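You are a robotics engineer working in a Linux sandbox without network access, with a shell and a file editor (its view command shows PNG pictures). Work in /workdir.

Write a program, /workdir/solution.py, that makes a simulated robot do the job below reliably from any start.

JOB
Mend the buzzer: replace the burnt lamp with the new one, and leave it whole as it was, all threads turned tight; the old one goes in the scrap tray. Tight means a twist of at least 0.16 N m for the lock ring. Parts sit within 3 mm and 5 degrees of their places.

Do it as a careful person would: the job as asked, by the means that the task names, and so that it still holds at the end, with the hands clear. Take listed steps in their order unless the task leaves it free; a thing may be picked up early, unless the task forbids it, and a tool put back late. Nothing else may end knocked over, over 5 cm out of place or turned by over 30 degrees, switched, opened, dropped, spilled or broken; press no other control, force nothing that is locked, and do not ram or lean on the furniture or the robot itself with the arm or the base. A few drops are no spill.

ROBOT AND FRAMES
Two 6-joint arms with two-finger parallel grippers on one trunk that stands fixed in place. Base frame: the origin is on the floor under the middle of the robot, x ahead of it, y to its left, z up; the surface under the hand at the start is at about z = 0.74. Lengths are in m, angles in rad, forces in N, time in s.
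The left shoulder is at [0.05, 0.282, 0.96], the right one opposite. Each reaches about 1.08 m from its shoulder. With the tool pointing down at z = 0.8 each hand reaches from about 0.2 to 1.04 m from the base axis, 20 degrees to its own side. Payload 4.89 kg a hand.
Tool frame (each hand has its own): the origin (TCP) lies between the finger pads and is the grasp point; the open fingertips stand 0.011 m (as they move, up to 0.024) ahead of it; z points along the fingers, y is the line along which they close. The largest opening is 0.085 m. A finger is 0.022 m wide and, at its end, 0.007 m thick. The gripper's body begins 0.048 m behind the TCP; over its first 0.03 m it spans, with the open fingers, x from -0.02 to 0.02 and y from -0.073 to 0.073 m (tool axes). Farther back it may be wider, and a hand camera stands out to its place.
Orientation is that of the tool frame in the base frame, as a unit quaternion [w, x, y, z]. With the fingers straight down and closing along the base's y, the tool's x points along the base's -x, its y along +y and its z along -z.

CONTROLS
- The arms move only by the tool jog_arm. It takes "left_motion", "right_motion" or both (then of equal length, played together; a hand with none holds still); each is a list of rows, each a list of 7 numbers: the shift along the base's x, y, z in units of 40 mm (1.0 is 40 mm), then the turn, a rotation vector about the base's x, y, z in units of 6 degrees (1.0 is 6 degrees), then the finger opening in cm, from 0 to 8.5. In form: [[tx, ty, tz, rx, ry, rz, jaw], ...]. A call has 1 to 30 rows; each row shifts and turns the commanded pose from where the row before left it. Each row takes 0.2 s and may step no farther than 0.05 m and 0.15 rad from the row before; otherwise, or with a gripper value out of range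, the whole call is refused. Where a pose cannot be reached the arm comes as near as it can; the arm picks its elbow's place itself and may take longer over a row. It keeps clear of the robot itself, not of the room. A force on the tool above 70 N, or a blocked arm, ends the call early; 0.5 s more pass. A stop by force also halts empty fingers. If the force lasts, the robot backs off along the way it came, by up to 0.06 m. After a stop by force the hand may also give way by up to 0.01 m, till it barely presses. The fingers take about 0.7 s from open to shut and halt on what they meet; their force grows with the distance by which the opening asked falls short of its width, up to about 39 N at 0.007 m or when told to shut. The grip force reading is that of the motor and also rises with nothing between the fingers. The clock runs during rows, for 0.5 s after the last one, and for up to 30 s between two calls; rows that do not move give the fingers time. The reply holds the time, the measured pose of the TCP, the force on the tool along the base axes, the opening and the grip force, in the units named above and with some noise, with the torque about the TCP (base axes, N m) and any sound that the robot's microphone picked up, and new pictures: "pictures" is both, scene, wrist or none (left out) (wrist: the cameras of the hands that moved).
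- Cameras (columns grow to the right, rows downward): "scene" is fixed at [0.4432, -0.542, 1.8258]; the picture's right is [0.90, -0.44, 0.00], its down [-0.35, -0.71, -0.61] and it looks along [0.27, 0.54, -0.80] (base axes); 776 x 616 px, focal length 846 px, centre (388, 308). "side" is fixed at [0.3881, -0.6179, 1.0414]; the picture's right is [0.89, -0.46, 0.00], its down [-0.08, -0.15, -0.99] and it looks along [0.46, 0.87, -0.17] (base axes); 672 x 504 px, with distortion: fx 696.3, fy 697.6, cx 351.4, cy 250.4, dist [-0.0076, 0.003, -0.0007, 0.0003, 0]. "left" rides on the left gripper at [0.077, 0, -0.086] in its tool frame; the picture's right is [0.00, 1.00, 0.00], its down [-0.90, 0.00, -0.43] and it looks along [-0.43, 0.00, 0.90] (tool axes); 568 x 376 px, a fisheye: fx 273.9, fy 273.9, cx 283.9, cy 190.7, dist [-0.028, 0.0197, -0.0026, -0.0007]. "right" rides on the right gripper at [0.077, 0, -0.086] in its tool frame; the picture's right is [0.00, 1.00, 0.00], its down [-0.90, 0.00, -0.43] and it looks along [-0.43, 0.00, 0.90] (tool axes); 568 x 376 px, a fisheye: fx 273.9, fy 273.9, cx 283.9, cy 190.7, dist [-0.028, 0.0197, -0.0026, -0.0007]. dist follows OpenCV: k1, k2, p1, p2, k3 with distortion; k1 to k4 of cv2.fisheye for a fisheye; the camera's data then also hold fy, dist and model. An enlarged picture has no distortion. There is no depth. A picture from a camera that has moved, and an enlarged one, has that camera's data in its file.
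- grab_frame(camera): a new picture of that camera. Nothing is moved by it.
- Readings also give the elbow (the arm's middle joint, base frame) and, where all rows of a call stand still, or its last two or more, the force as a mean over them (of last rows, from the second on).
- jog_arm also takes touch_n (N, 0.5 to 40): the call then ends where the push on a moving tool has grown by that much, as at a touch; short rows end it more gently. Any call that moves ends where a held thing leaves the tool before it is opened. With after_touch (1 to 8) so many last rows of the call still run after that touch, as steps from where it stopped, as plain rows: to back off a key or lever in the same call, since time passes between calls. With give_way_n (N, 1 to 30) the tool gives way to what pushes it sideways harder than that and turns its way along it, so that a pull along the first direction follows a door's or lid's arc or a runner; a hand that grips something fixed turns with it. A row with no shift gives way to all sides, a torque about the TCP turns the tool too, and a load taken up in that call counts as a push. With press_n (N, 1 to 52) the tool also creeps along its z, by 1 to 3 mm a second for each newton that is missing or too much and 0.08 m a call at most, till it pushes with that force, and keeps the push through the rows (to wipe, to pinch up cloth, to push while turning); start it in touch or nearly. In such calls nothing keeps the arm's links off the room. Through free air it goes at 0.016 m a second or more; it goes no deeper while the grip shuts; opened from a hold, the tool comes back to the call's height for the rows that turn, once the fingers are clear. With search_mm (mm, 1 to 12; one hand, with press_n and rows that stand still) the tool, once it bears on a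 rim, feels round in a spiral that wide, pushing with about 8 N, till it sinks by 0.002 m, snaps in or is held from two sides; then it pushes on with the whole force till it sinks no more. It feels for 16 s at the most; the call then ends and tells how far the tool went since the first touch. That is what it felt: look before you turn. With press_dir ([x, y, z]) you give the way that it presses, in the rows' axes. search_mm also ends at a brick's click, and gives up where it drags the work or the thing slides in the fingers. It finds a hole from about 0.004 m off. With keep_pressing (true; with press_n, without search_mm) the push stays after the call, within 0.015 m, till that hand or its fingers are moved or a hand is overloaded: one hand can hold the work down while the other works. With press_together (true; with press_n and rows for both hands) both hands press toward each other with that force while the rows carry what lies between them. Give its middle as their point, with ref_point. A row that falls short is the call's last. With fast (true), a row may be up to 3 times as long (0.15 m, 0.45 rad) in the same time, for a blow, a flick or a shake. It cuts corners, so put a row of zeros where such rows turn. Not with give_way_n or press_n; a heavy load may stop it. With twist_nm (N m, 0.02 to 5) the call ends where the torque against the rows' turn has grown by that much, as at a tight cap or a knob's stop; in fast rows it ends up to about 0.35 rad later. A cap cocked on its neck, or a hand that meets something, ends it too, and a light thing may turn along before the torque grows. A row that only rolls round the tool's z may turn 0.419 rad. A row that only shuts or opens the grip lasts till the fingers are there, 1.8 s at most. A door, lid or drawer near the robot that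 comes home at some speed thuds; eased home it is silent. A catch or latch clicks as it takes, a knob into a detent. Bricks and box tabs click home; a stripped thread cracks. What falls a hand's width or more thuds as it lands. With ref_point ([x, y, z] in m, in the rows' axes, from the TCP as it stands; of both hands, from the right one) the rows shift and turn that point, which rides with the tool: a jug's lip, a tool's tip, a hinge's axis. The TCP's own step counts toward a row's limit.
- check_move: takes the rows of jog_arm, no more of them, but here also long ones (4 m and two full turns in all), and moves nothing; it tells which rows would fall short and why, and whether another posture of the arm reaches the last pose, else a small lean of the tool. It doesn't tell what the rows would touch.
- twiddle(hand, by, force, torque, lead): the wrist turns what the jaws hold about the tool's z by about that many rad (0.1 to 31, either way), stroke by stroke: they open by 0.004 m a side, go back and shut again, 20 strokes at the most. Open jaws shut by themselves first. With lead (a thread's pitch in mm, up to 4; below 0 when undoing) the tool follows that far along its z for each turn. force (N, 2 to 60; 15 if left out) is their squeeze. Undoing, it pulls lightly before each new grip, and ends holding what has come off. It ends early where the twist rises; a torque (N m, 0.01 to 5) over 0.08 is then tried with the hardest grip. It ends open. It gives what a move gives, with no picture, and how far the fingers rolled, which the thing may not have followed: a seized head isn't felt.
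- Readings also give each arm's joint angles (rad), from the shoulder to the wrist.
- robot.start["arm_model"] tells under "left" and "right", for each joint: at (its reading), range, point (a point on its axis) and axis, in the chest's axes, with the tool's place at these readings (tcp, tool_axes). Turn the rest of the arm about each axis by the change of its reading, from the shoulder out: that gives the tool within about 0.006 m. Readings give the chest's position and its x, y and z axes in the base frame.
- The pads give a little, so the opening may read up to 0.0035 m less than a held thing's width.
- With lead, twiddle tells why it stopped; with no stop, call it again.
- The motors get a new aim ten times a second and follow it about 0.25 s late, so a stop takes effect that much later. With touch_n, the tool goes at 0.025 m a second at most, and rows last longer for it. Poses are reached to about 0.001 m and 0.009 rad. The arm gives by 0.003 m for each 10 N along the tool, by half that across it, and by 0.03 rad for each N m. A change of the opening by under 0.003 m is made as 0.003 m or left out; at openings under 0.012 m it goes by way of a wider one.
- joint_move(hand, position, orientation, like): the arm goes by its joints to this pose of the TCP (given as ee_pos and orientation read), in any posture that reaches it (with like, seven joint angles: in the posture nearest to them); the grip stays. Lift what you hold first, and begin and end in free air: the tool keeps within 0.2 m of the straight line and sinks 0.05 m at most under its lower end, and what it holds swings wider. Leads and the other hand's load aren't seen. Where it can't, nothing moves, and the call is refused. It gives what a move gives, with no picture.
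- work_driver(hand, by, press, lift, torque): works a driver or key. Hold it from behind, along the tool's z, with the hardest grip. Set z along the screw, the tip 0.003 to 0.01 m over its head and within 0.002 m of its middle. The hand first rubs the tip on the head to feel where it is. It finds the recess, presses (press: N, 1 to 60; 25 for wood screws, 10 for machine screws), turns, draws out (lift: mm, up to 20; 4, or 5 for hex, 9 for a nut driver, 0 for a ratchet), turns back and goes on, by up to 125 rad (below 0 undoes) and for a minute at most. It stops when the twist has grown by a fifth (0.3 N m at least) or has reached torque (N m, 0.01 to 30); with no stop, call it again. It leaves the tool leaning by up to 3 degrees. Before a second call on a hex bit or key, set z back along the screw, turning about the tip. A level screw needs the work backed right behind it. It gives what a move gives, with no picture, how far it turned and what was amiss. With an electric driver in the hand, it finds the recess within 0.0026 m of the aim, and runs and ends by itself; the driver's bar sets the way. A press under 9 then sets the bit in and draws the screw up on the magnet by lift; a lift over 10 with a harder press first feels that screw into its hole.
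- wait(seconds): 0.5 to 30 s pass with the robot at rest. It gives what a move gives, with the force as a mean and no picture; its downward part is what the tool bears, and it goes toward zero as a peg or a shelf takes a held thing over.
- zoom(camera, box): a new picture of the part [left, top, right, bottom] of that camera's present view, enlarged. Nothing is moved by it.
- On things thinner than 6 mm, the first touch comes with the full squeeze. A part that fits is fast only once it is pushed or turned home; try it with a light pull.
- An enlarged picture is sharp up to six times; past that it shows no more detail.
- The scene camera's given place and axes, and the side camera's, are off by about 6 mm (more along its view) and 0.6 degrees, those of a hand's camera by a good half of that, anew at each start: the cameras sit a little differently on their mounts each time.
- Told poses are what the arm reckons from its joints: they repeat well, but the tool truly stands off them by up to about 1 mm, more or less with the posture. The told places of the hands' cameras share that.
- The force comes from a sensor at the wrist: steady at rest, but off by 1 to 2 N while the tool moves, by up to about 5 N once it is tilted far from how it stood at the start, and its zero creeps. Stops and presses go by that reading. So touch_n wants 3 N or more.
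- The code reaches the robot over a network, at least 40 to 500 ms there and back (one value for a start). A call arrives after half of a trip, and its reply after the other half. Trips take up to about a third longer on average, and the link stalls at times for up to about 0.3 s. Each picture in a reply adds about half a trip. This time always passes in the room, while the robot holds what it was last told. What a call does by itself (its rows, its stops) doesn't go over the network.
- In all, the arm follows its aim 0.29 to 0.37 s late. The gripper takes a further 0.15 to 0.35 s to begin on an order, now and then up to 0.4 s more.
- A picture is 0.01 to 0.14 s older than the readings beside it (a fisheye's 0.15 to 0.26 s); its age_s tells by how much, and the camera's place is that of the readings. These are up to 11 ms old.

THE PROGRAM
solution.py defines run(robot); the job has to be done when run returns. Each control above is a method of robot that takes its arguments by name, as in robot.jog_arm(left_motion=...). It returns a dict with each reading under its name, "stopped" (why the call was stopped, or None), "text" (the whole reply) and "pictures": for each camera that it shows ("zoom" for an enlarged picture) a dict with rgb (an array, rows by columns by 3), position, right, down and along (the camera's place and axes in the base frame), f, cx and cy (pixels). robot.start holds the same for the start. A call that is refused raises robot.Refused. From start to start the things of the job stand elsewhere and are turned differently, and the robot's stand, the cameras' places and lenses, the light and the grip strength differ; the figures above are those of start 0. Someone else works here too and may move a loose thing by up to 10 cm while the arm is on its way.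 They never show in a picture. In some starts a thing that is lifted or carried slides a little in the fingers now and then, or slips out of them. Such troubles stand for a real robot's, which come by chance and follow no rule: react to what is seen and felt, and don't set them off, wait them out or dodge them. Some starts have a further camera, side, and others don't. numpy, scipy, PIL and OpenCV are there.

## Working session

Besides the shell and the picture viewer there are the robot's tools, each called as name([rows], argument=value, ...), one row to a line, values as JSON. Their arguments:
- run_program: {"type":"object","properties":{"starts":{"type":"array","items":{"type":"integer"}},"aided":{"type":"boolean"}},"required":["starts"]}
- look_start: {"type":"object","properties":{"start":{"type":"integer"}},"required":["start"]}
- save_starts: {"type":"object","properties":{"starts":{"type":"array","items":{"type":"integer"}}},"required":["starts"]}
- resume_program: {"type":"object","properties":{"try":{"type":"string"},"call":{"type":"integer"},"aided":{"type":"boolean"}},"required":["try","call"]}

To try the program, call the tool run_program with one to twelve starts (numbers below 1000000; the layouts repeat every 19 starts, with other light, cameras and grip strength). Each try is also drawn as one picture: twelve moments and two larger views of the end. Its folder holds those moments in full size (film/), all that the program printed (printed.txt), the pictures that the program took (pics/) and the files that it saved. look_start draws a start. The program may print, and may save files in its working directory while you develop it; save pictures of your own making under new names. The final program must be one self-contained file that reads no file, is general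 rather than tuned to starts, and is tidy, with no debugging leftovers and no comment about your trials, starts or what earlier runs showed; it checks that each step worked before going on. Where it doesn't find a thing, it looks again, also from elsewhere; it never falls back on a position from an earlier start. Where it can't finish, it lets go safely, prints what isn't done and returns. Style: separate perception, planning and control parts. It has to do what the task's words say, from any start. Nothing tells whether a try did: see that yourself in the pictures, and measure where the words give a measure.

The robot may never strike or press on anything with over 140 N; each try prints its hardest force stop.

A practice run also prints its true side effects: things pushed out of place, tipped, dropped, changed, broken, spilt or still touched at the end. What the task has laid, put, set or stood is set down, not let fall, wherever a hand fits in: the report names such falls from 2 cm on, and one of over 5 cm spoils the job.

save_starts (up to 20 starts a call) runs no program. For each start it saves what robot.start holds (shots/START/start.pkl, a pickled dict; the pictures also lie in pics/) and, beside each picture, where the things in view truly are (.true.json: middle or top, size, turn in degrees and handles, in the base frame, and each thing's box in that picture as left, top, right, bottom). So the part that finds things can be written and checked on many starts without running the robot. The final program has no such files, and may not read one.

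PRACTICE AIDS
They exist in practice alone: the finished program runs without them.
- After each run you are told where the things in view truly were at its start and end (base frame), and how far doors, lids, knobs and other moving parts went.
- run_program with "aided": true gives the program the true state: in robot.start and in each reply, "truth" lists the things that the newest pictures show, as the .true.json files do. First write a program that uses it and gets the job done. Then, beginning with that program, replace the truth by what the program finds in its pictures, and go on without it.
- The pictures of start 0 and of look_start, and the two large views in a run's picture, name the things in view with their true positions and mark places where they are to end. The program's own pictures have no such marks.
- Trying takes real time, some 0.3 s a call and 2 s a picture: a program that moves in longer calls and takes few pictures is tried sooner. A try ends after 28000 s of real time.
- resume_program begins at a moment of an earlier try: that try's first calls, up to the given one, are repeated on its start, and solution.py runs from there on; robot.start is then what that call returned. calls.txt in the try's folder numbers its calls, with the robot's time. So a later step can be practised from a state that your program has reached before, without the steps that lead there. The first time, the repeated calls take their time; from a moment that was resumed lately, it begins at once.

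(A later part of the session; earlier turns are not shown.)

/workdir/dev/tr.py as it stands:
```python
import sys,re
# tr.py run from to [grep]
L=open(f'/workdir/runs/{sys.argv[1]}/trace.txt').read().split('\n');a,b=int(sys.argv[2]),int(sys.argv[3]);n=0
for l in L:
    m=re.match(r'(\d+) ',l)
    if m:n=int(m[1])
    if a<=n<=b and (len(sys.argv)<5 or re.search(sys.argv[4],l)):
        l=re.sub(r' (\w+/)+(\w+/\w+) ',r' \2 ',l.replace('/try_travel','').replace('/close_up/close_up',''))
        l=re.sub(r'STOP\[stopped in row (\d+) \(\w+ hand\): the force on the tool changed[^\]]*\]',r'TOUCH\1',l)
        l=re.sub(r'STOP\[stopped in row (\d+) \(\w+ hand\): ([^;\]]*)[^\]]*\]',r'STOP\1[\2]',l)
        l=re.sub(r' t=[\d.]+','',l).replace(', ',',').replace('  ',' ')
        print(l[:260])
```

```bash
cd /workdir && python3 dev/tr.py 020_start0 336 425 'screw_ring_down/screw|tighten|===|ring_height' | cut -c1-230; echo; python3 dev/tr.py 020_start12 250 347 'screw_ring_down/screw|tighten|===|ring_height|match|share' | cut -c1-230;  python3 dev/tr.py 020_start9 340 416 'screw_ring_down/screw|tighten|===|ring_height' | cut -c1-230
```

```text
339 screw_ring_down/screw R p=[0.7851,-0.0004,0.8066] yaw=0 lean=0 F=[2.0,0.8,-0.4] Tz=0.04 w=0.0576 g=2.4
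343 screw_ring_down/screw R p=[0.7854,-0.0005,0.8055] yaw=0 lean=0 F=[1.5,0.9,0.7] Tz=0.03 w=0.0597 g=18.0 >> lock ring[0.785,0.0,0.792]y-179.0t0
347 screw_ring_down/screw R p=[0.7854,-0.0003,0.8052] yaw=-0 lean=0 F=[0.0,-2.4,0.2] Tz=0.02 w=0.0576 g=2.2 >> lock ring[0.785,0.0,0.791]y45.0t0
351 screw_ring_down/screw R p=[0.7856,-0.0004,0.807] yaw=-0 lean=0 F=[4.4,0.8,1.0] Tz=0.04 w=0.0597 g=18.1 >> lock ring[0.785,0.0,0.79]y-90.0t0
355 screw_ring_down/screw R p=[0.7854,-0.0006,0.8075] yaw=0 lean=0 F=[0.2,-2.2,-0.6] Tz=0.05 w=0.0576 g=2.2
359 screw_ring_down/screw R p=[0.7852,0.0004,0.8074] yaw=95 lean=0 F=[-0.3,2.3,0.4] Tz=-0.05 w=0.0587 g=16.0 STOP7[the torque grew by the amount asked]
362 takes_torque/tighten R p=[0.7848,-0.0005,0.8087] yaw=81 lean=0 F=[0.7,0.2,0.2] Tz=0.01 w=0.072 g=0.0 STOP[the twist at the wrist rose to the torque asked for] ['fingers rolled: 0.122'] >> lock ring[0.785,0.0,0.789]y95.0t0
365 takes_torque/tighten R p=[0.785,0.0008,0.8076] yaw=82 lean=0 F=[-0.3,0.6,0.2] Tz=-0.02 w=0.0739 g=0.0 STOP[the twist at the wrist rose to the torque asked for] ['fingers rolled: 0.105']
368 takes_torque/tighten R p=[0.7849,0.0008,0.8074] yaw=82 lean=0 F=[-0.3,0.0,0.9] Tz=-0.01 w=0.0739 g=0.1 STOP[the twist at the wrist rose to the torque asked for] ['fingers rolled: 0.087']
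372 takes_torque/tighten R p=[0.785,-0.0012,0.8085] yaw=81 lean=1 F=[-0.2,0.8,0.0] Tz=-0.01 w=0.0739 g=0.1 STOP[the twist at the wrist rose to the torque asked for] ['fingers rolled: 0.087']
376 screw_ring_down/screw R p=[0.7848,-0.0001,0.8072] yaw=134 lean=0 F=[0.4,0.8,0.5] Tz=-0.16 w=0.0587 g=18.9 STOP2[the torque grew by the amount asked]
379 takes_torque/tighten R p=[0.7847,-0.0002,0.8087] yaw=82 lean=1 F=[0.0,0.7,0.6] Tz=-0.01 w=0.0739 g=0.1 STOP[the twist at the wrist rose to the torque asked for] ['fingers rolled: 0.087']
382 takes_torque/tighten R p=[0.7847,0.0002,0.8073] yaw=81 lean=0 F=[0.4,0.4,0.7] Tz=-0.02 w=0.0739 g=0.0 STOP[the twist at the wrist rose to the torque asked for] ['fingers rolled: 0.087']
385 takes_torque/tighten R p=[0.7849,0.0003,0.8074] yaw=81 lean=0 F=[0.1,0.6,0.5] Tz=-0.03 w=0.0739 g=0.0 STOP[the twist at the wrist rose to the torque asked for] ['fingers rolled: 0.087']
388 takes_torque/tighten R p=[0.7848,0.0006,0.8072] yaw=81 lean=0 F=[0.4,0.5,0.6] Tz=-0.01 w=0.0739 g=0.1 STOP[the twist at the wrist rose to the torque asked for] ['fingers rolled: 0.087'] >> red dome[0.785,0.0,0.811]y-97.0t0
392 screw_ring_down/screw R p=[0.7852,-0.0005,0.8072] yaw=135 lean=0 F=[-0.3,1.1,0.4] Tz=-0.15 w=0.0587 g=18.5 STOP2[the torque grew by the amount asked]
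396 takes_torque/tighten R p=[0.7853,-0.0007,0.8081] yaw=81 lean=0 F=[0.5,0.7,0.4] Tz=0.0 w=0.0739 g=0.1 STOP[the twist at the wrist rose to the torque asked for] ['fingers rolled: 0.087']
399 takes_torque/tighten R p=[0.7848,-0.0004,0.8085] yaw=82 lean=0 F=[0.6,1.2,0.2] Tz=-0.01 w=0.0739 g=0.0 STOP[the twist at the wrist rose to the torque asked for] ['fingers rolled: 0.087']
402 takes_torque/tighten R p=[0.7852,-0.0005,0.8074] yaw=82 lean=0 F=[0.4,1.1,0.0] Tz=0.0 w=0.0739 g=0.0 STOP[the twist at the wrist rose to the torque asked for] ['fingers rolled: 0.087']
405 takes_torque/tighten R p=[0.7856,0.0004,0.8075] yaw=82 lean=0 F=[0.6,0.9,0.2] Tz=0.0 w=0.0739 g=0.1 STOP[the twist at the wrist rose to the torque asked for] ['fingers rolled: 0.087']
410 screw_ring_down/screw R p=[0.7851,-0.0002,0.8065] yaw=134 lean=0 F=[0.1,0.7,0.5] Tz=-0.1 w=0.0587 g=19.4 STOP2[the torque grew by the amount asked]
413 takes_torque/tighten R p=[0.7853,-0.0001,0.8078] yaw=81 lean=0 F=[0.2,1.0,0.3] Tz=-0.02 w=0.0739 g=0.1 STOP[the twist at the wrist rose to the torque asked for] ['fingers rolled: 0.087']
416 takes_torque/tighten R p=[0.7856,0.0002,0.8079] yaw=82 lean=0 F=[0.4,0.7,0.7] Tz=-0.02 w=0.0739 g=0.1 STOP[the twist at the wrist rose to the torque asked for] ['fingers rolled: 0.087']
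419 takes_torque/tighten R p=[0.785,0.0004,0.8087] yaw=82 lean=0 F=[0.6,1.3,0.3] Tz=-0.01 w=0.0739 g=0.0 STOP[the twist at the wrist rose to the torque asked for] ['fingers rolled: 0.087']
422 takes_torque/tighten R p=[0.7851,-0.0001,0.8066] yaw=82 lean=1 F=[0.5,0.9,0.6] Tz=-0.01 w=0.0739 g=0.1 STOP[the twist at the wrist rose to the torque asked for] ['fingers rolled: 0.087']

  match_near red dome pics[40] q=0.73 at [ 0.7847 -0.1001 0.8116] tilt=0 head=128 vs believed [-0.4 -0.6 -0.1] 0.4deg err=[-0.3 -0.1 0.6] truetilt=0 (0.2s)
=== Step: put the lock ring on
  match_near lock ring pics[41] q=0.52 at [ 0.631 -0.07  0.7482] tilt=0 head=-2 vs believed [ 0.4 -0.3 -0.3] 0.3deg err=[-0. -0.  0.2] truetilt=0 (0.2s)
  match_held lock ring pics[43] q=0.67 at [ 0.784 -0.0996 0.8567] tilt=0 head=55 vs believed [-0.5 0.2 0.6] 0.3deg err=[-0.  0.4 -0.3] truetilt=0 (0.4s)
=== Step: turn the lock ring tight
283 screw_ring_down/screw R p=[0.7838,-0.0992,0.8071] yaw=0 lean=0 F=[-0.9,0.6,-1.8] Tz=0.02 w=0.058 g=1.9 >> lock ring[0.785,-0.1,0.795]y137.0t0
288 screw_ring_down/screw R p=[0.7838,-0.0995,0.8057] yaw=0 lean=0 F=[-2.1,-2.3,0.0] Tz=0.03 w=0.0597 g=17.9 >> lock ring[0.785,-0.1,0.794]y3.0t0
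292 screw_ring_down/screw R p=[0.7849,-0.0995,0.806] yaw=0 lean=0 F=[2.9,-0.9,-1.9] Tz=0.02 w=0.058 g=3.1 >> lock ring[0.785,-0.1,0.793]y-133.0t0
297 screw_ring_down/screw R p=[0.7838,-0.0994,0.8069] yaw=0 lean=0 F=[-1.1,1.6,-0.9] Tz=0.02 w=0.0597 g=18.3
301 screw_ring_down/screw R p=[0.7839,-0.0994,0.8064] yaw=-0 lean=0 F=[-1.2,1.9,-2.5] Tz=0.02 w=0.0576 g=2.8 >> lock ring[0.785,-0.1,0.792]y-44.0t0
306 screw_ring_down/screw R p=[0.7847,-0.0995,0.8058] yaw=-0 lean=0 F=[3.5,-0.7,-0.4] Tz=0.04 w=0.0597 g=18.4 >> lock ring[0.785,-0.1,0.791]y-180.0t0
310 screw_ring_down/screw R p=[0.7842,-0.0992,0.8064] yaw=-0 lean=0 F=[2.8,-0.3,-1.9] Tz=0.01 w=0.0576 g=2.4 >> lock ring[0.785,-0.1,0.79]y45.0t0
314 screw_ring_down/screw R p=[0.7844,-0.0991,0.8062] yaw=-0 lean=1 F=[2.9,-1.5,-0.7] Tz=-0.01 w=0.0597 g=18.4
319 screw_ring_down/screw R p=[0.7843,-0.0996,0.8073] yaw=93 lean=0 F=[2.6,-1.3,-1.6] Tz=-0.05 w=0.058 g=4.2 STOP7[the torque grew by the amount asked] >> lock ring[0.785,-0.1,0.789]y-129.0t0
322 takes_torque/tighten R p=[0.7845,-0.1005,0.8073] yaw=91 lean=0 F=[0.7,-0.4,-0.7] Tz=-0.01 w=0.0728 g=0.0 STOP[the twist at the wrist rose to the torque asked for] ['fingers rolled: 0.0']
326 ring_height/move R p=[0.7851,-0.0992,0.832] yaw=0 lean=0 F=[0.4,-0.7,-1.0] Tz=-0.01 w=0.0728 g=0.0
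327 ring_height/set_jaw R p=[0.7851,-0.0991,0.832] yaw=0 lean=0 F=[0.2,-0.5,-1.1] Tz=-0.01 w=0.0488 g=0.0
328 ring_height/feel R p=[0.7852,-0.0991,0.8191] yaw=0 lean=0 F=[0.8,-0.4,-0.1] Tz=0.01 w=0.0488 g=0.1 TOUCH9
329 ring_height/withdraw R p=[0.7847,-0.0991,0.8687] yaw=0 lean=0 F=[0.7,-0.4,-0.8] Tz=-0.02 w=0.0488 g=0.1
=== Step: check the work and clear the hands
  match_near red dome pics[46] q=0.70 at [ 0.7848 -0.0995 0.8114] tilt=0 head=36 vs believed [ 0.1 0.1 -0.3] 0.2deg err=[-0.2 0.5 0.4] truetilt=0 (0.2s)
  tray_share 1.00
  match_near burnt lamp pics[49] q=0.73 at [0.8365 0.0607 0.7516] tilt=92 head=92 vs believed [ 0.3 0.3 -0.2] 1.7deg err=[-0.5 -0.3 -0.4] truetilt=90 (0.4s)
=== The buzzer is mended.
341 screw_ring_down/screw R p=[0.784,-0.0505,0.806] yaw=0 lean=0 F=[1.6,-0.1,0.0] Tz=0.03 w=0.0577 g=1.1 >> lock ring[0.785,-0.05,0.794]y-135.0t0
345 screw_ring_down/screw R p=[0.7842,-0.0505,0.8057] yaw=0 lean=0 F=[-1.6,1.9,0.4] Tz=0.04 w=0.0595 g=17.8 >> lock ring[0.785,-0.05,0.793]y90.0t0
349 screw_ring_down/screw R p=[0.7842,-0.0506,0.8058] yaw=0 lean=0 F=[1.3,0.4,-1.0] Tz=0.04 w=0.0577 g=1.4
353 screw_ring_down/screw R p=[0.7845,-0.0504,0.805] yaw=0 lean=0 F=[3.0,0.2,0.6] Tz=0.04 w=0.0595 g=17.9 >> lock ring[0.785,-0.05,0.792]y-180.0t0
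357 screw_ring_down/screw R p=[0.7842,-0.0504,0.8058] yaw=0 lean=0 F=[1.7,-0.2,1.3] Tz=0.02 w=0.058 g=2.1 >> lock ring[0.785,-0.05,0.791]y46.0t0
361 screw_ring_down/screw R p=[0.7842,-0.0505,0.806] yaw=0 lean=0 F=[2.0,0.7,0.3] Tz=0.03 w=0.0595 g=16.1 >> lock ring[0.785,-0.05,0.79]y-89.0t0
365 screw_ring_down/screw R p=[0.7842,-0.0505,0.8055] yaw=-0 lean=0 F=[-0.9,2.1,-1.0] Tz=0.04 w=0.0577 g=1.4
369 screw_ring_down/screw R p=[0.7842,-0.0506,0.8061] yaw=95 lean=0 F=[3.2,0.5,0.1] Tz=-0.02 w=0.0589 g=15.6 STOP7[the torque grew by the amount asked]
372 takes_torque/tighten R p=[0.7845,-0.0509,0.8069] yaw=81 lean=0 F=[-0.2,-0.3,0.4] Tz=-0.01 w=0.0719 g=0.0 STOP[the twist at the wrist rose to the torque asked for] ['fingers rolled: 0.14'] >> lock ring[0.785,-0.05,0.789]y94.0t0
375 takes_torque/tighten R p=[0.7839,-0.0505,0.8075] yaw=81 lean=0 F=[-0.1,-0.7,0.6] Tz=0.0 w=0.0741 g=0.0 STOP[the twist at the wrist rose to the torque asked for] ['fingers rolled: 0.105']
378 takes_torque/tighten R p=[0.784,-0.0506,0.8066] yaw=81 lean=0 F=[0.0,-0.6,0.4] Tz=0.0 w=0.0741 g=0.0 STOP[the twist at the wrist rose to the torque asked for] ['fingers rolled: 0.105']
381 takes_torque/tighten R p=[0.7842,-0.0514,0.8067] yaw=81 lean=0 F=[0.3,-0.2,0.5] Tz=0.0 w=0.0741 g=0.1 STOP[the twist at the wrist rose to the torque asked for] ['fingers rolled: 0.105']
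385 screw_ring_down/screw R p=[0.7842,-0.0506,0.8069] yaw=135 lean=0 F=[-0.6,0.1,0.3] Tz=-0.08 w=0.0583 g=14.3 STOP2[the torque grew by the amount asked]
388 takes_torque/tighten R p=[0.7837,-0.0507,0.8069] yaw=79 lean=0 F=[0.4,-0.7,0.2] Tz=0.01 w=0.0741 g=0.0 STOP[the twist at the wrist rose to the torque asked for] ['fingers rolled: 0.105']
392 takes_torque/tighten R p=[0.7842,-0.0518,0.8075] yaw=86 lean=0 F=[0.8,0.4,0.2] Tz=0.01 w=0.0741 g=0.1 STOP[the twist at the wrist rose to the torque asked for] ['fingers rolled: 0.0']
395 ring_height/move R p=[0.7842,-0.0504,0.8326] yaw=0 lean=1 F=[0.4,-0.5,0.1] Tz=0.0 w=0.0741 g=0.1
396 ring_height/set_jaw R p=[0.7843,-0.0504,0.8325] yaw=0 lean=1 F=[0.3,-0.3,-0.1] Tz=0.0 w=0.0487 g=0.0
397 ring_height/feel R p=[0.7843,-0.05,0.8186] yaw=-0 lean=0 F=[0.4,0.2,1.1] Tz=0.02 w=0.0487 g=0.1 TOUCH8
398 ring_height/withdraw R p=[0.7841,-0.0503,0.8686] yaw=-0 lean=0 F=[-0.3,-0.6,0.1] Tz=-0.01 w=0.0487 g=0.0
=== Step: check the work and clear the hands
=== The buzzer is mended.
```

```bash
cd /workdir && grep -E 'step|ring' runs/016_start0/printed.txt | sed -E 's/p=\[[^]]*\]//; s/q7.*//; s/base .*//' | paste - - | cut -c1-190 | tail -24; grep -E 'step|undo|ring|rest' runs/015_start0/printed.txt | sed -E 's/p=\[[^]]*\]//; s/q7.*//; s/base .*//' | cut -c1-120 | tail -56 | paste - - | cut -c1-190; python3 dev/tr.py 020_start0 92 92;python3 dev/tr.py 020_start0 528 545 'tor|ring/screw' | cut -c1-200
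```

```text
      ring 107.0 [0.785, 0.0, 0.789] 	      ring 104.0 [0.785, 0.0, 0.789] 
      ring 102.0 [0.785, 0.0, 0.789] 	      ring 97.0 [0.785, 0.0, 0.789] 
[step] t=534.6  rv=[ 0.3  0.1 89. ] F=[-2.5, 1.2, 0.9] T=[0.07, -0.45, -0.03] w=0.0587 g=37.8 	      ring 97.0 [0.785, 0.0, 0.789] 
[step] t=536.1  rv=[-0.1  0.1 88.1] F=[-1.8, -2.4, 1.1] T=[-0.1, 0.29, 0.09] w=0.0587 g=37.8 	      ring 97.0 [0.785, 0.0, 0.789] 
[step] t=537.7  rv=[-0.1  0.1 86.5] F=[-3.5, 0.2, 0.9] T=[0.04, -0.39, -0.18] w=0.0583 g=36.7 	      ring 97.0 [0.785, 0.0, 0.789] 
[step] t=539.3  rv=[-0.1  0.1 85.1] F=[-1.6, -1.6, 0.9] T=[0.04, -0.41, -0.25] w=0.0583 g=35.6 	      ring 97.0 [0.785, 0.0, 0.789] 
[step] t=540.8  rv=[-0.1  0.1 84. ] F=[-2.2, 0.9, 0.8] T=[0.0, -0.1, -0.14] w=0.058 g=35.1 	      ring 97.0 [0.785, 0.0, 0.789] 
[step] t=542.4  rv=[-0.1  0.3 83.1] F=[-2.8, -3.1, 3.9] T=[-0.12, 0.14, 0.12] w=0.058 g=33.9 	      ring 97.0 [0.785, 0.0, 0.789] 
[step] t=543.9  rv=[ 0.3 -0.1 82.5] F=[-3.6, 0.0, 1.2] T=[-0.05, -0.12, 0.38] w=0.0576 g=34.3 	      ring 97.0 [0.785, 0.0, 0.789] 
[step] t=545.5  rv=[ 0.2 -0.1 81.6] F=[-1.7, -3.1, 1.0] T=[0.04, 0.54, 0.63] w=0.0576 g=33.7 	      ring 97.0 [0.785, 0.0, 0.789] 
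[step] t=547.1  rv=[ 0.5  0.  80.8] F=[-0.8, 0.3, 0.7] T=[0.11, 0.02, 0.63] w=0.0576 g=34.2 	      ring 97.0 [0.785, 0.0, 0.789] 
[step] t=548.6  rv=[ 0.2 -0.1 79.7] F=[-1.1, -2.1, 0.7] T=[0.03, 0.22, 0.9] w=0.058 g=34.4 	      ring 97.0 [0.785, 0.0, 0.789] 
[step] t=550.2  rv=[ 0.2 -0.1 78.6] F=[-4.0, 0.3, 0.8] T=[-0.1, -0.06, 0.96] w=0.0583 g=35.8 	      ring 97.0 [0.785, 0.0, 0.789] 
[step] t=551.9  rv=[ 0.4  0.  77.4] F=[-5.2, 0.4, 1.2] T=[-0.25, -0.25, 0.88] w=0.0583 g=36.1 	      ring 97.0 [0.785, 0.0, 0.789] 
[step] t=553.4  rv=[ 0.5  0.  76.4] F=[-2.4, 0.8, 1.4] T=[-0.04, 0.09, 0.91] w=0.0587 g=37.5 	      ring 96.0 [0.785, 0.0, 0.789] 
[step] t=555.1  rv=[ 0.2 -0.2 74.8] F=[-2.4, 0.8, 0.9] T=[0.11, 0.26, 0.83] w=0.0587 g=38.0 	      ring 96.0 [0.785, 0.0, 0.789] 
[step] t=556.6  rv=[ 0.2 -0.2 73.4] F=[-1.8, 0.8, 0.8] T=[0.01, 0.19, 0.79] w=0.0593 g=38.5 	      ring 96.0 [0.785, 0.0, 0.789] 
[step] t=558.2  rv=[ 0.4 -0.1 72.3] F=[-2.7, 1.1, 1.0] T=[-0.25, -0.33, 0.64] w=0.0593 g=39.0 	      ring 96.0 [0.785, 0.0, 0.789] 
[step] t=559.7  rv=[ 0.4 -0.1 71. ] F=[1.1, 0.8, 0.8] T=[-0.24, -0.32, 0.62] w=0.0593 g=38.6 	      ring 96.0 [0.785, 0.0, 0.789] 
[step] t=561.3  rv=[ 0.1  0.  69.8] F=[1.9, 0.5, 0.4] T=[0.02, 0.34, 0.61] w=0.0597 g=39.1 	      ring 96.0 [0.785, 0.0, 0.789] 
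[step] t=562.9  rv=[ 0.1  0.  68.4] F=[-3.2, 0.8, 0.4] T=[-0.08, 0.09, 0.65] w=0.0597 g=38.9 	      ring 96.0 [0.785, 0.0, 0.789] 
[step] t=564.4  rv=[ 0.1  0.  66.9] F=[0.4, -1.1, 0.3] T=[-0.16, -0.32, 0.36] w=0.0597 g=38.4 	      ring 96.0 [0.785, 0.0, 0.789] 
[step] t=566.0  rv=[ 0.2 -0.1 65.8] F=[0.8, 0.4, 0.2] T=[-0.17, -0.27, 0.52] w=0.0597 g=38.9 	      ring 96.0 [0.785, 0.0, 0.789] 
[step] t=567.5  rv=[ 0.1 -0.2 64.6] F=[1.3, 0.2, 0.3] T=[0.02, 0.28, 0.48] w=0.0597 g=38.7 	      ring 96.0 [0.785, 0.0, 0.789] 
      ring -136.0 [0.785, 0.0, 0.79] 	      ring 179.0 [0.785, 0.0, 0.79] 
      ring 134.0 [0.785, 0.0, 0.79] 	      ring 111.0 [0.785, 0.0, 0.789] 
[step] t=472.3  rv=[-0.2 -0.1 21.8] F=[1.9, 1.0, 0.6] T=[0.09, 0.09, 0.13] w=0.0597 g=18.3 	      ring 111.0 [0.785, 0.0, 0.789] 
[step] t=473.9  rv=[-0.1 -0.2 21.4] F=[1.3, 0.8, 0.7] T=[-0.26, -0.1, 0.18] w=0.0597 g=18.2 	      ring 111.0 [0.785, 0.0, 0.789] 
[step] t=475.4  rv=[-0.1 -0.3 21. ] F=[2.5, 0.5, 0.6] T=[-0.02, 0.02, 0.18] w=0.0597 g=18.3 	      ring 111.0 [0.785, 0.0, 0.789] 
[step] t=477.0  rv=[-0.2 -0.1 20.3] F=[1.0, 0.6, 0.3] T=[-0.09, -0.04, 0.27] w=0.0597 g=17.8 	      ring 110.0 [0.785, 0.0, 0.789] 
[step] t=478.6  rv=[-0.2 -0.1 19.7] F=[-1.8, 2.3, 1.9] T=[-0.08, 0.0, 0.29] w=0.0597 g=18.3 	      ring 110.0 [0.785, 0.0, 0.789] 
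[step] t=480.1  rv=[-0.2 -0.1 19. ] F=[0.5, 0.1, 2.5] T=[0.13, 0.09, 0.21] w=0.0597 g=18.9 	      ring 110.0 [0.785, 0.0, 0.789] 
[step] t=481.7  rv=[-0.1  0.  18.3] F=[-1.2, 1.7, 0.3] T=[0.11, 0.14, 0.26] w=0.0597 g=18.4 	      ring 110.0 [0.785, 0.0, 0.789] 
[step] t=483.2  rv=[-0.1 -0.1 17.9] F=[1.3, 0.0, 0.6] T=[-0.17, -0.02, 0.06] w=0.0597 g=18.4 	      ring 110.0 [0.785, 0.0, 0.789] 
[step] t=484.8  rv=[ 0.  -0.1 17.1] F=[-1.7, 2.3, 0.5] T=[-0.29, -0.03, 0.11] w=0.0597 g=18.1 	      ring 110.0 [0.785, 0.0, 0.789] 
[step] t=486.4  rv=[ 0.   0.2 16.9] F=[1.4, 0.5, 2.2] T=[0.08, 0.1, 0.21] w=0.0597 g=18.0 	      ring 110.0 [0.785, 0.0, 0.789] 
      rest [0.12, 0.09, 0.16] [0.4, 1.1, 20.0]	      rest [0.09, 0.13, 0.13] [-0.2, 1.5, 20.3]
      rest [-0.14, 0.01, 0.03] [0.3, 0.9, 19.1]	[undo] t=494.3  rv=[-0.1 -0.1 16.7] F=[1.3, 1.4, 0.8] T=[-0.1, -0.07, -0.07] w=0.0597 g=18.6 
      ring 110.0 [0.785, 0.0, 0.789] 	[undo] t=495.9  rv=[-0.1 -0.2 17.1] F=[1.3, 1.7, 0.7] T=[-0.12, -0.07, -0.12] w=0.0597 g=18.5 
      ring 111.0 [0.785, 0.0, 0.789] 	[undo] t=497.6  rv=[-0.1 -0.2 18.1] F=[1.4, 0.9, 0.7] T=[-0.35, -0.11, -0.08] w=0.0597 g=18.5 
      ring 112.0 [0.785, 0.0, 0.789] 	[undo] t=499.2  rv=[-0.3  0.  18.6] F=[1.7, 0.3, 0.8] T=[0.15, 0.07, -0.08] w=0.0597 g=18.1 
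      ring 112.0 [0.785, 0.0, 0.79] 	[undo] t=500.8  rv=[-0.3  0.  19.1] F=[1.1, 1.5, 2.1] T=[-0.34, -0.12, 0.01] w=0.0597 g=18.3 
      ring 113.0 [0.785, 0.0, 0.79] 	[undo] t=502.3  rv=[-0.3 -0.1 19.9] F=[2.4, 0.8, 0.6] T=[0.23, 0.06, -0.04] w=0.0597 g=18.4 
      ring 114.0 [0.785, 0.0, 0.79] 	[undo] t=503.9  rv=[-0.2 -0.1 20.4] F=[-1.6, 2.8, 0.3] T=[0.21, 0.14, -0.02] w=0.0597 g=17.8 
      ring 114.0 [0.785, 0.0, 0.79] 	[undo] t=505.4  rv=[-0.1  0.  21.2] F=[-1.8, 2.5, 0.5] T=[0.23, 0.21, -0.03] w=0.0597 g=18.4 
      ring 115.0 [0.785, 0.0, 0.79] 	[undo] t=507.0  rv=[-0.1 -0.1 21.7] F=[1.8, -0.5, 0.7] T=[0.2, 0.1, -0.05] w=0.0597 g=18.1 
      ring 116.0 [0.785, 0.0, 0.79] 	[undo] t=508.5  rv=[ 0.   0.  22.1] F=[-1.9, 0.2, 0.6] T=[0.0, 0.05, -0.05] w=0.0597 g=18.3 
      ring 116.0 [0.785, 0.0, 0.79] 	[undo] t=510.1  rv=[ 0.2  0.  22.7] F=[-3.3, 1.2, 1.6] T=[-0.26, -0.09, -0.01] w=0.0597 g=18.0 
      ring 117.0 [0.785, 0.0, 0.79] 	[undo] t=511.7  rv=[ 0.1  0.  23.7] F=[-2.2, 2.7, 0.8] T=[0.11, 0.1, 0.01] w=0.0597 g=18.5 
      ring 118.0 [0.785, 0.0, 0.79] 	[undo] t=513.2  rv=[ 0.   0.1 23.9] F=[-2.9, 2.3, 1.1] T=[-0.18, -0.07, 0.03] w=0.0597 g=17.6 
      ring 118.0 [0.785, 0.0, 0.79] 	[undo] t=514.8  rv=[ 0.   0.  24.4] F=[1.2, 2.0, 2.3] T=[-0.08, -0.01, 0.03] w=0.0597 g=18.2 
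      ring 119.0 [0.785, 0.0, 0.79] 	
92 take_off_ring/screw R p=[0.7848,-0.0004,0.8081] yaw=135 lean=0 F=[-3.4,1.6,2.9] Tz=-0.06 w=0.0597 g=38.3
```

```bash
cd /workdir && wc -l src/*.py dev/*.py && cat src/a_model.py
```

```text
   341 src/a_model.py
    77 src/b0_view.py
   207 src/b1_table.py
    70 src/b2_base.py
   233 src/b3_parts.py
   291 src/c_planning.py
   170 src/d_control.py
   558 src/e_job.py
    42 dev/collect.py
    59 dev/data.py
    19 dev/e1.py
    13 dev/e10.py
    34 dev/e11.py
    26 dev/e12.py
    26 dev/e13.py
    11 dev/e14.py
    12 dev/e2.py
    26 dev/e3.py
    15 dev/e4.py
    13 dev/e5.py
    31 dev/e6.py
    41 dev/e7.py
    34 dev/e8.py
    39 dev/e9.py
    59 dev/lib0.py
    81 dev/log.py
    16 dev/mont.py
    14 dev/rematch.py
    14 dev/show.py
    20 dev/t_cal.py
    24 dev/t_chart.py
    13 dev/t_lamp.py
     9 dev/t_stray.py
    26 dev/touch.py
    12 dev/tr.py
  2676 total
"""Replace the buzzer's burnt lamp with the new one.

The file has five parts: models of the things and the hand, perception
(pictures to places), planning (places to hand poses), control (hand poses to
robot calls) and the job, which runs the steps and checks each of them.
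Lengths are in m, angles in rad, forces in N, all in the robot's base frame.
"""
from contextlib import suppress
from functools import lru_cache
from itertools import combinations, islice, product
from typing import NamedTuple

import cv2
import numpy as np
from scipy import ndimage, optimize
from scipy.spatial.transform import Rotation

# =============================================================================
# Models
# =============================================================================

X, Y, UP = np.eye(3)
DOWN = np.diag([-1.0, 1.0, -1.0])
DEG = np.pi / 180


class Setback(Exception):
    """A step did not work; it may be tried again after a new look."""


def unit(vector):
    return vector / np.maximum(np.linalg.norm(vector, axis=-1, keepdims=True), 1e-12)


def length(vector):
    return float(np.linalg.norm(vector))


def angle_between(a, b):
    return float(np.arccos(np.clip(unit(a) @ unit(b), -1, 1)))


def wrap(angle):
    return (angle + np.pi) % (2 * np.pi) - np.pi


def rotation(vector):
    return Rotation.from_rotvec(vector).as_matrix()


def rotation_vector(matrix):
    return Rotation.from_matrix(matrix).as_rotvec()


def level(heading):
    """The level unit vector with this heading."""
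    return np.array([np.cos(heading), np.sin(heading), 0.0])


def heading_of(vector):
    return float(np.arctan2(vector[1], vector[0]))


def axes_around(axis):
    """A rotation whose z is the axis."""
    first = unit(np.cross(X if abs(axis[0]) < 0.7 else Y, axis))
    return np.column_stack([first, np.cross(axis, first), axis])


def tool_axes(yaw, pitch=0.0):
    """Fingers down, closing level; a positive pitch raises the camera's side."""
    return rotation(UP * yaw) @ rotation(Y * pitch) @ DOWN


class Pose(NamedTuple):
    p: np.ndarray
    R: np.ndarray

    def world(self, points):
        return self.p + np.asarray(points) @ self.R.T

    def local(self, points):
        return (np.asarray(points) - self.p) @ self.R

    def then(self, other):
        return Pose(self.world(other.p), self.R @ other.R)

    def inverse(self):
        return Pose(-self.p @ self.R, self.R.T)

    def shifted(self, shift):
        return Pose(self.p + shift, self.R)


class Lie(NamedTuple):
    """Where a round part is: its middle, and its axis from foot to top."""
    middle: np.ndarray
    axis: np.ndarray

    @property
    def pose(self):
        return Pose(self.middle, axes_around(self.axis))

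    @property
    def tilt(self):
        return angle_between(self.axis, UP)

    def moved(self, pose):
        return Lie(pose.world(self.middle), pose.R @ self.axis)


class Box(NamedTuple):
    pose: Pose
    half: np.ndarray

    @classmethod
    def spanning(cls, pose, low, high):
        low, high = np.array(low), np.array(high)
        return cls(Pose(pose.world((low + high) / 2), pose.R), np.abs(high - low) / 2)

    def padded(self, margin):
        return type(self)(self.pose, self.half + margin)

    def _beyond(self, local):
        return np.abs(local) - self.half

    def _crossings(self, start, way):
        """Where lines enter and leave the room between each pair of faces."""
        near, far = (-self.half - start) / way, (self.half - start) / way
        return np.minimum(near, far), np.maximum(near, far)

    def distance(self, points):
        """Distance of the points from the body, negative inside it."""
        out = self._beyond(self.pose.local(points))
        return np.linalg.norm(np.maximum(out, 0), axis=-1) + np.minimum(out.max(axis=-1), 0)

    def blocks(self, eye, points):
        """Whether the body stands between the eye and each of the points."""
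        start = self.pose.local(eye)
        way = self.pose.local(points) - start
        enter, leave = self._crossings(start, np.where(np.abs(way) < 1e-9, 1e-9, way))
        enter, leave = enter.max(axis=-1), leave.min(axis=-1)
        return (enter < leave) & (enter < 0.995) & (leave > 0)

    def skin(self, spacing):
        """Points spread over the box's faces."""
        ticks = [np.linspace(-h, h, int(np.ceil(2 * h / spacing)) + 1) for h in self.half]
        grid = np.array(list(product(*ticks)))
        return self.pose.world(grid[np.isclose(np.abs(grid), self.half).any(axis=1)])


class Drum(Box):
    """The cylinder round a box's z that just fits into it."""

    def _beyond(self, local):
        return np.stack([np.hypot(local[..., 0], local[..., 1]), np.abs(local[..., 2])], axis=-1) - self.half[1:]

    def _crossings(self, start, way):
        enter, leave = Box._crossings(self, start, way)
        speed = np.sum(way[..., :2] ** 2, axis=-1)
        middle = -(way[..., :2] @ start[:2]) / speed
        half = np.sqrt(np.maximum(middle ** 2 - (start[:2] @ start[:2] - self.half[0] ** 2) / speed, 0))
        enter[..., 0], leave[..., 0] = middle - half, middle + half
        return enter, leave


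ORIGIN = Pose(np.zeros(3), np.eye(3))


class Part:
    """A body of revolution. Its measures are given in mm from its foot.

    section: (height, radius, whether that rim shows as a line) round half its cross-section
    marks:   (height, radius, colour) of places with a telling colour
    rests:   the tilts at which it stays on a table, in degrees, the handiest first
    seat:    height of its foot over the base's top when it is fitted
    proud:   how much higher it sits before it is pressed or screwed home
    holds:   heights at which to grip it, the best first, and its width there
    depth:   how far the fingertips go past that place
    gap:     room between it and each open finger
    """

    def __init__(self, name, section, marks, rests, seat, proud, holds, width, depth, gap):
        self.name = name
        self.height = max(h for h, _, _ in section) / 1000
        self.section = np.array(section, float)[:, :2] / 1000 - [self.height / 2, 0]
        self.sharp = [bool(sharp) for _, _, sharp in section]
        self.marks = [(h / 1000 - self.height / 2, r / 1000, colour) for h, r, colour in marks]
        self.radius = self.section[:, 1].max()
        self.rests = np.array(rests) * DEG
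        self.holds = np.array(holds) / 1000 - self.height / 2
        self.seat, self.proud, self.width, self.depth, self.gap = np.array([seat, proud, width, depth, gap]) / 1000

    def skin(self, lie):
        turns = np.linspace(0, 2 * np.pi, 24, endpoint=False)
        return lie.pose.world([(r * np.cos(t), r * np.sin(t), h) for h, r in self.section for t in turns])

    def box(self, lie):
        return Drum(lie.pose, np.array([self.radius, self.radius, self.height / 2]))

    def resting(self, spot, axis):
        """The part with this axis, its lowest point level with the spot."""
        lie = Lie(np.array(spot, float), axis)
        return Lie(lie.middle + UP * (spot[2] - self.skin(lie)[:, 2].min()), axis)


def lamp(name, head):
    section = [(0, 0, 0), (0, 2.5, 0), (1.3, 3.75, 0), (10, 3.75, 1), (10, 7.5, 1), (21.5, 7.5, 1),
               (31, 7.5, 0), (35, 5.4, 0), (36.3, 1.5, 0), (36.3, 0, 0)]
    marks = [(2.5, 3.75, "brass"), (5, 3.75, "brass"), (24, 7.5, head), (29, 7.5, head)]
    return Part(name, section, marks, rests=[90], seat=8, proud=1,
                holds=[24, 18, 13, 28, 8, 33], width=15, depth=6.5, gap=7.5)


NEW_LAMP, OLD_LAMP = lamp("new lamp", "white"), lamp("burnt lamp", "black")
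DOME = Part("red dome",
            [(0, 18.5, 1), (0, 24.5, 1), (3, 24.5, 1), (3, 21.5, 1), (30, 21.5, 0), (38, 17, 0), (42, 9, 0),
             (42, 0, 0), (39, 0, 0), (30, 18.5, 0)],
            [(8, 21.5, "red"), (18, 21.5, "red"), (28, 21.5, "red"), (40, 13, "red"), (0, 21.5, "red")],
            rests=[0, 96, 180], seat=12, proud=0, holds=[24], width=43, depth=13, gap=11)
RING = Part("lock ring",
            [(0, 25, 1), (0, 29.6, 1), (15.3, 29.6, 0), (17, 28.3, 0), (17, 22.4, 1), (12, 22.4, 1), (12, 25, 0)],
            [], rests=[0, 90, 180], seat=3, proud=6, holds=[8.5], width=60, depth=5, gap=10)
PARTS = (RING, DOME, OLD_LAMP, NEW_LAMP)

TABLE_HEIGHT = 0.74     # roughly; it is measured before anything is touched
BASE_SIZE = np.array([0.12, 0.15, 0.038])
NECK_RADIUS, SPIGOT_RADIUS, NECK_HEIGHT = 0.025, 0.018, 0.018
TRAY_SIZE, TRAY_WALL = np.array([0.10, 0.13, 0.028]), 0.004
HOLDER_SIZE = np.array([0.05, 0.11, 0.016])
LEAFLET_WIDTH, LEAFLET_LENGTH, LEAFLET_LEAN = 0.42, 0.29, 19 * DEG
THREAD_PITCH = 0.002
FULL_OPENING = 0.085


def fingertip(opening):
    """How far the fingertips stand ahead of the TCP; they swing forward as they close."""
    swing = np.sqrt(0.05715 ** 2 - (0.0376 - (FULL_OPENING - opening) / 2) ** 2)
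    return min(0.024, swing - 0.032)


def finger_boxes(pose, opening):
    tip, pad = fingertip(opening), opening / 2
    shapes = [(0.011, pad, pad + 0.007, tip - 0.038, tip),
              (0.008, pad + 0.007, pad + 0.0135, tip - 0.038, tip - 0.004),
              (0.020, pad, pad + 0.027, tip - 0.056, tip - 0.036)]
    return [Box.spanning(pose, (-x, side * inner, back), (x, side * outer, front))
            for x, inner, outer, back, front in shapes for side in (1, -1)]


def body_boxes(pose):
    """The gripper's linkage, housing and plug, and the wrist."""
    return [Box.spanning(pose, low, high) for low, high in (
        ((-0.020, -0.073, -0.090), (0.020, 0.073, -0.048)),
        ((-0.040, -0.040, -0.190), (0.040, 0.040, -0.070)),
        ((-0.066, -0.022, -0.125), (-0.035, 0.022, -0.080)),
        ((-0.055, -0.055, -0.310), (0.055, 0.055, -0.190)))]


def camera_box(pose):
    lens = pose.then(Pose(np.array([0.077, 0, -0.086]), rotation(Y * -25.5 * DEG)))
    return Box.spanning(lens, (-0.023, -0.023, -0.035), (0.023, 0.023, 0.003))


@lru_cache(maxsize=None)
def hand_skin(opening):
    return np.vstack([box.skin(0.005) for box in finger_boxes(ORIGIN, opening)]
                     + [box.skin(0.02) for box in body_boxes(ORIGIN) + [camera_box(ORIGIN)]])


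class Scene:
    """What is known of the table at the moment."""

    def __init__(self):
        self.table = TABLE_HEIGHT
        self.base = None        # middle of the base's top, x along its short side
        self.tray = None        # middle of the tray's underside, x along its short side
        self.others = []        # boxes round everything else that stands there
        self.bare = None        # points of the table top, and how far each is from anything
        self.fitted = {RING, DOME, OLD_LAMP}    # the parts that sit on the base's neck
        self.lies = {}          # where each loose part was last seen or left
        self.lost = {}          # where each missing part was last known to be

    def forget(self, part):
        self.fitted.discard(part)
        self.lies.pop(part, None)
        self.lost.pop(part, None)

    def note(self, part, lie):
        self.forget(part)
        self.lies[part] = lie

    def note_fitted(self, part):
        self.forget(part)
        self.fitted.add(part)

    def note_lost(self, part, place):
        self.forget(part)
        self.lost[part] = place

    def seated(self, part, proud=False):
        return Lie(self.base.p + UP * (part.seat + proud * part.proud + part.height / 2), UP)

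    def summit(self):
        """The height of the buzzer's highest point."""
        return self.base.p[2] + max([NECK_HEIGHT] + [part.seat + part.height for part in self.fitted])

    def base_boxes(self):
        x, y, z = BASE_SIZE
        drums = [(NECK_RADIUS, DOME.seat), (SPIGOT_RADIUS, NECK_HEIGHT)]
        return ([Box.spanning(self.base, (-x / 2, -y / 2, -z), (x / 2, y / 2, 0))]
                + [Drum.spanning(self.base, (-r, -r, 0), (r, r, top)) for r, top in drums])

    def tray_boxes(self):
        x, y, z = TRAY_SIZE * [0.5, 0.5, 1]
        walls = [((-x, -y, 0), (x, y, TRAY_WALL))]
        for side in (1, -1):
            walls += [((side * (x - TRAY_WALL), -y, 0), (side * x, y, z)),
                      ((-x, side * (y - TRAY_WALL), 0), (x, side * y, z))]
        return [Box.spanning(self.tray, low, high) for low, high in walls]

    def obstacles(self, but=None):
        boxes = self.others + [part.box(lie) for part, lie in self.lies.items() if part is not but]
        if self.base is not None:
            boxes += self.base_boxes()
            boxes += [part.box(self.seated(part)) for part in PARTS if part in self.fitted and part is not but]
        if self.tray is not None:
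            boxes += self.tray_boxes()
        return boxes

    def in_tray(self, point):
        local = self.tray.local(point)
        return bool(np.all(np.abs(local[:2]) < TRAY_SIZE[:2] / 2 - TRAY_WALL) and local[2] < TRAY_SIZE[2])

    def on_base(self, point):
        return bool(np.all(np.abs(self.base.local(point)[:2]) < BASE_SIZE[:2] / 2))

    def floor_under(self, point):
        if self.on_base(point):
            return self.base.p[2]
        return self.table + (TRAY_WALL if self.in_tray([point[0], point[1], self.table]) else 0)
```

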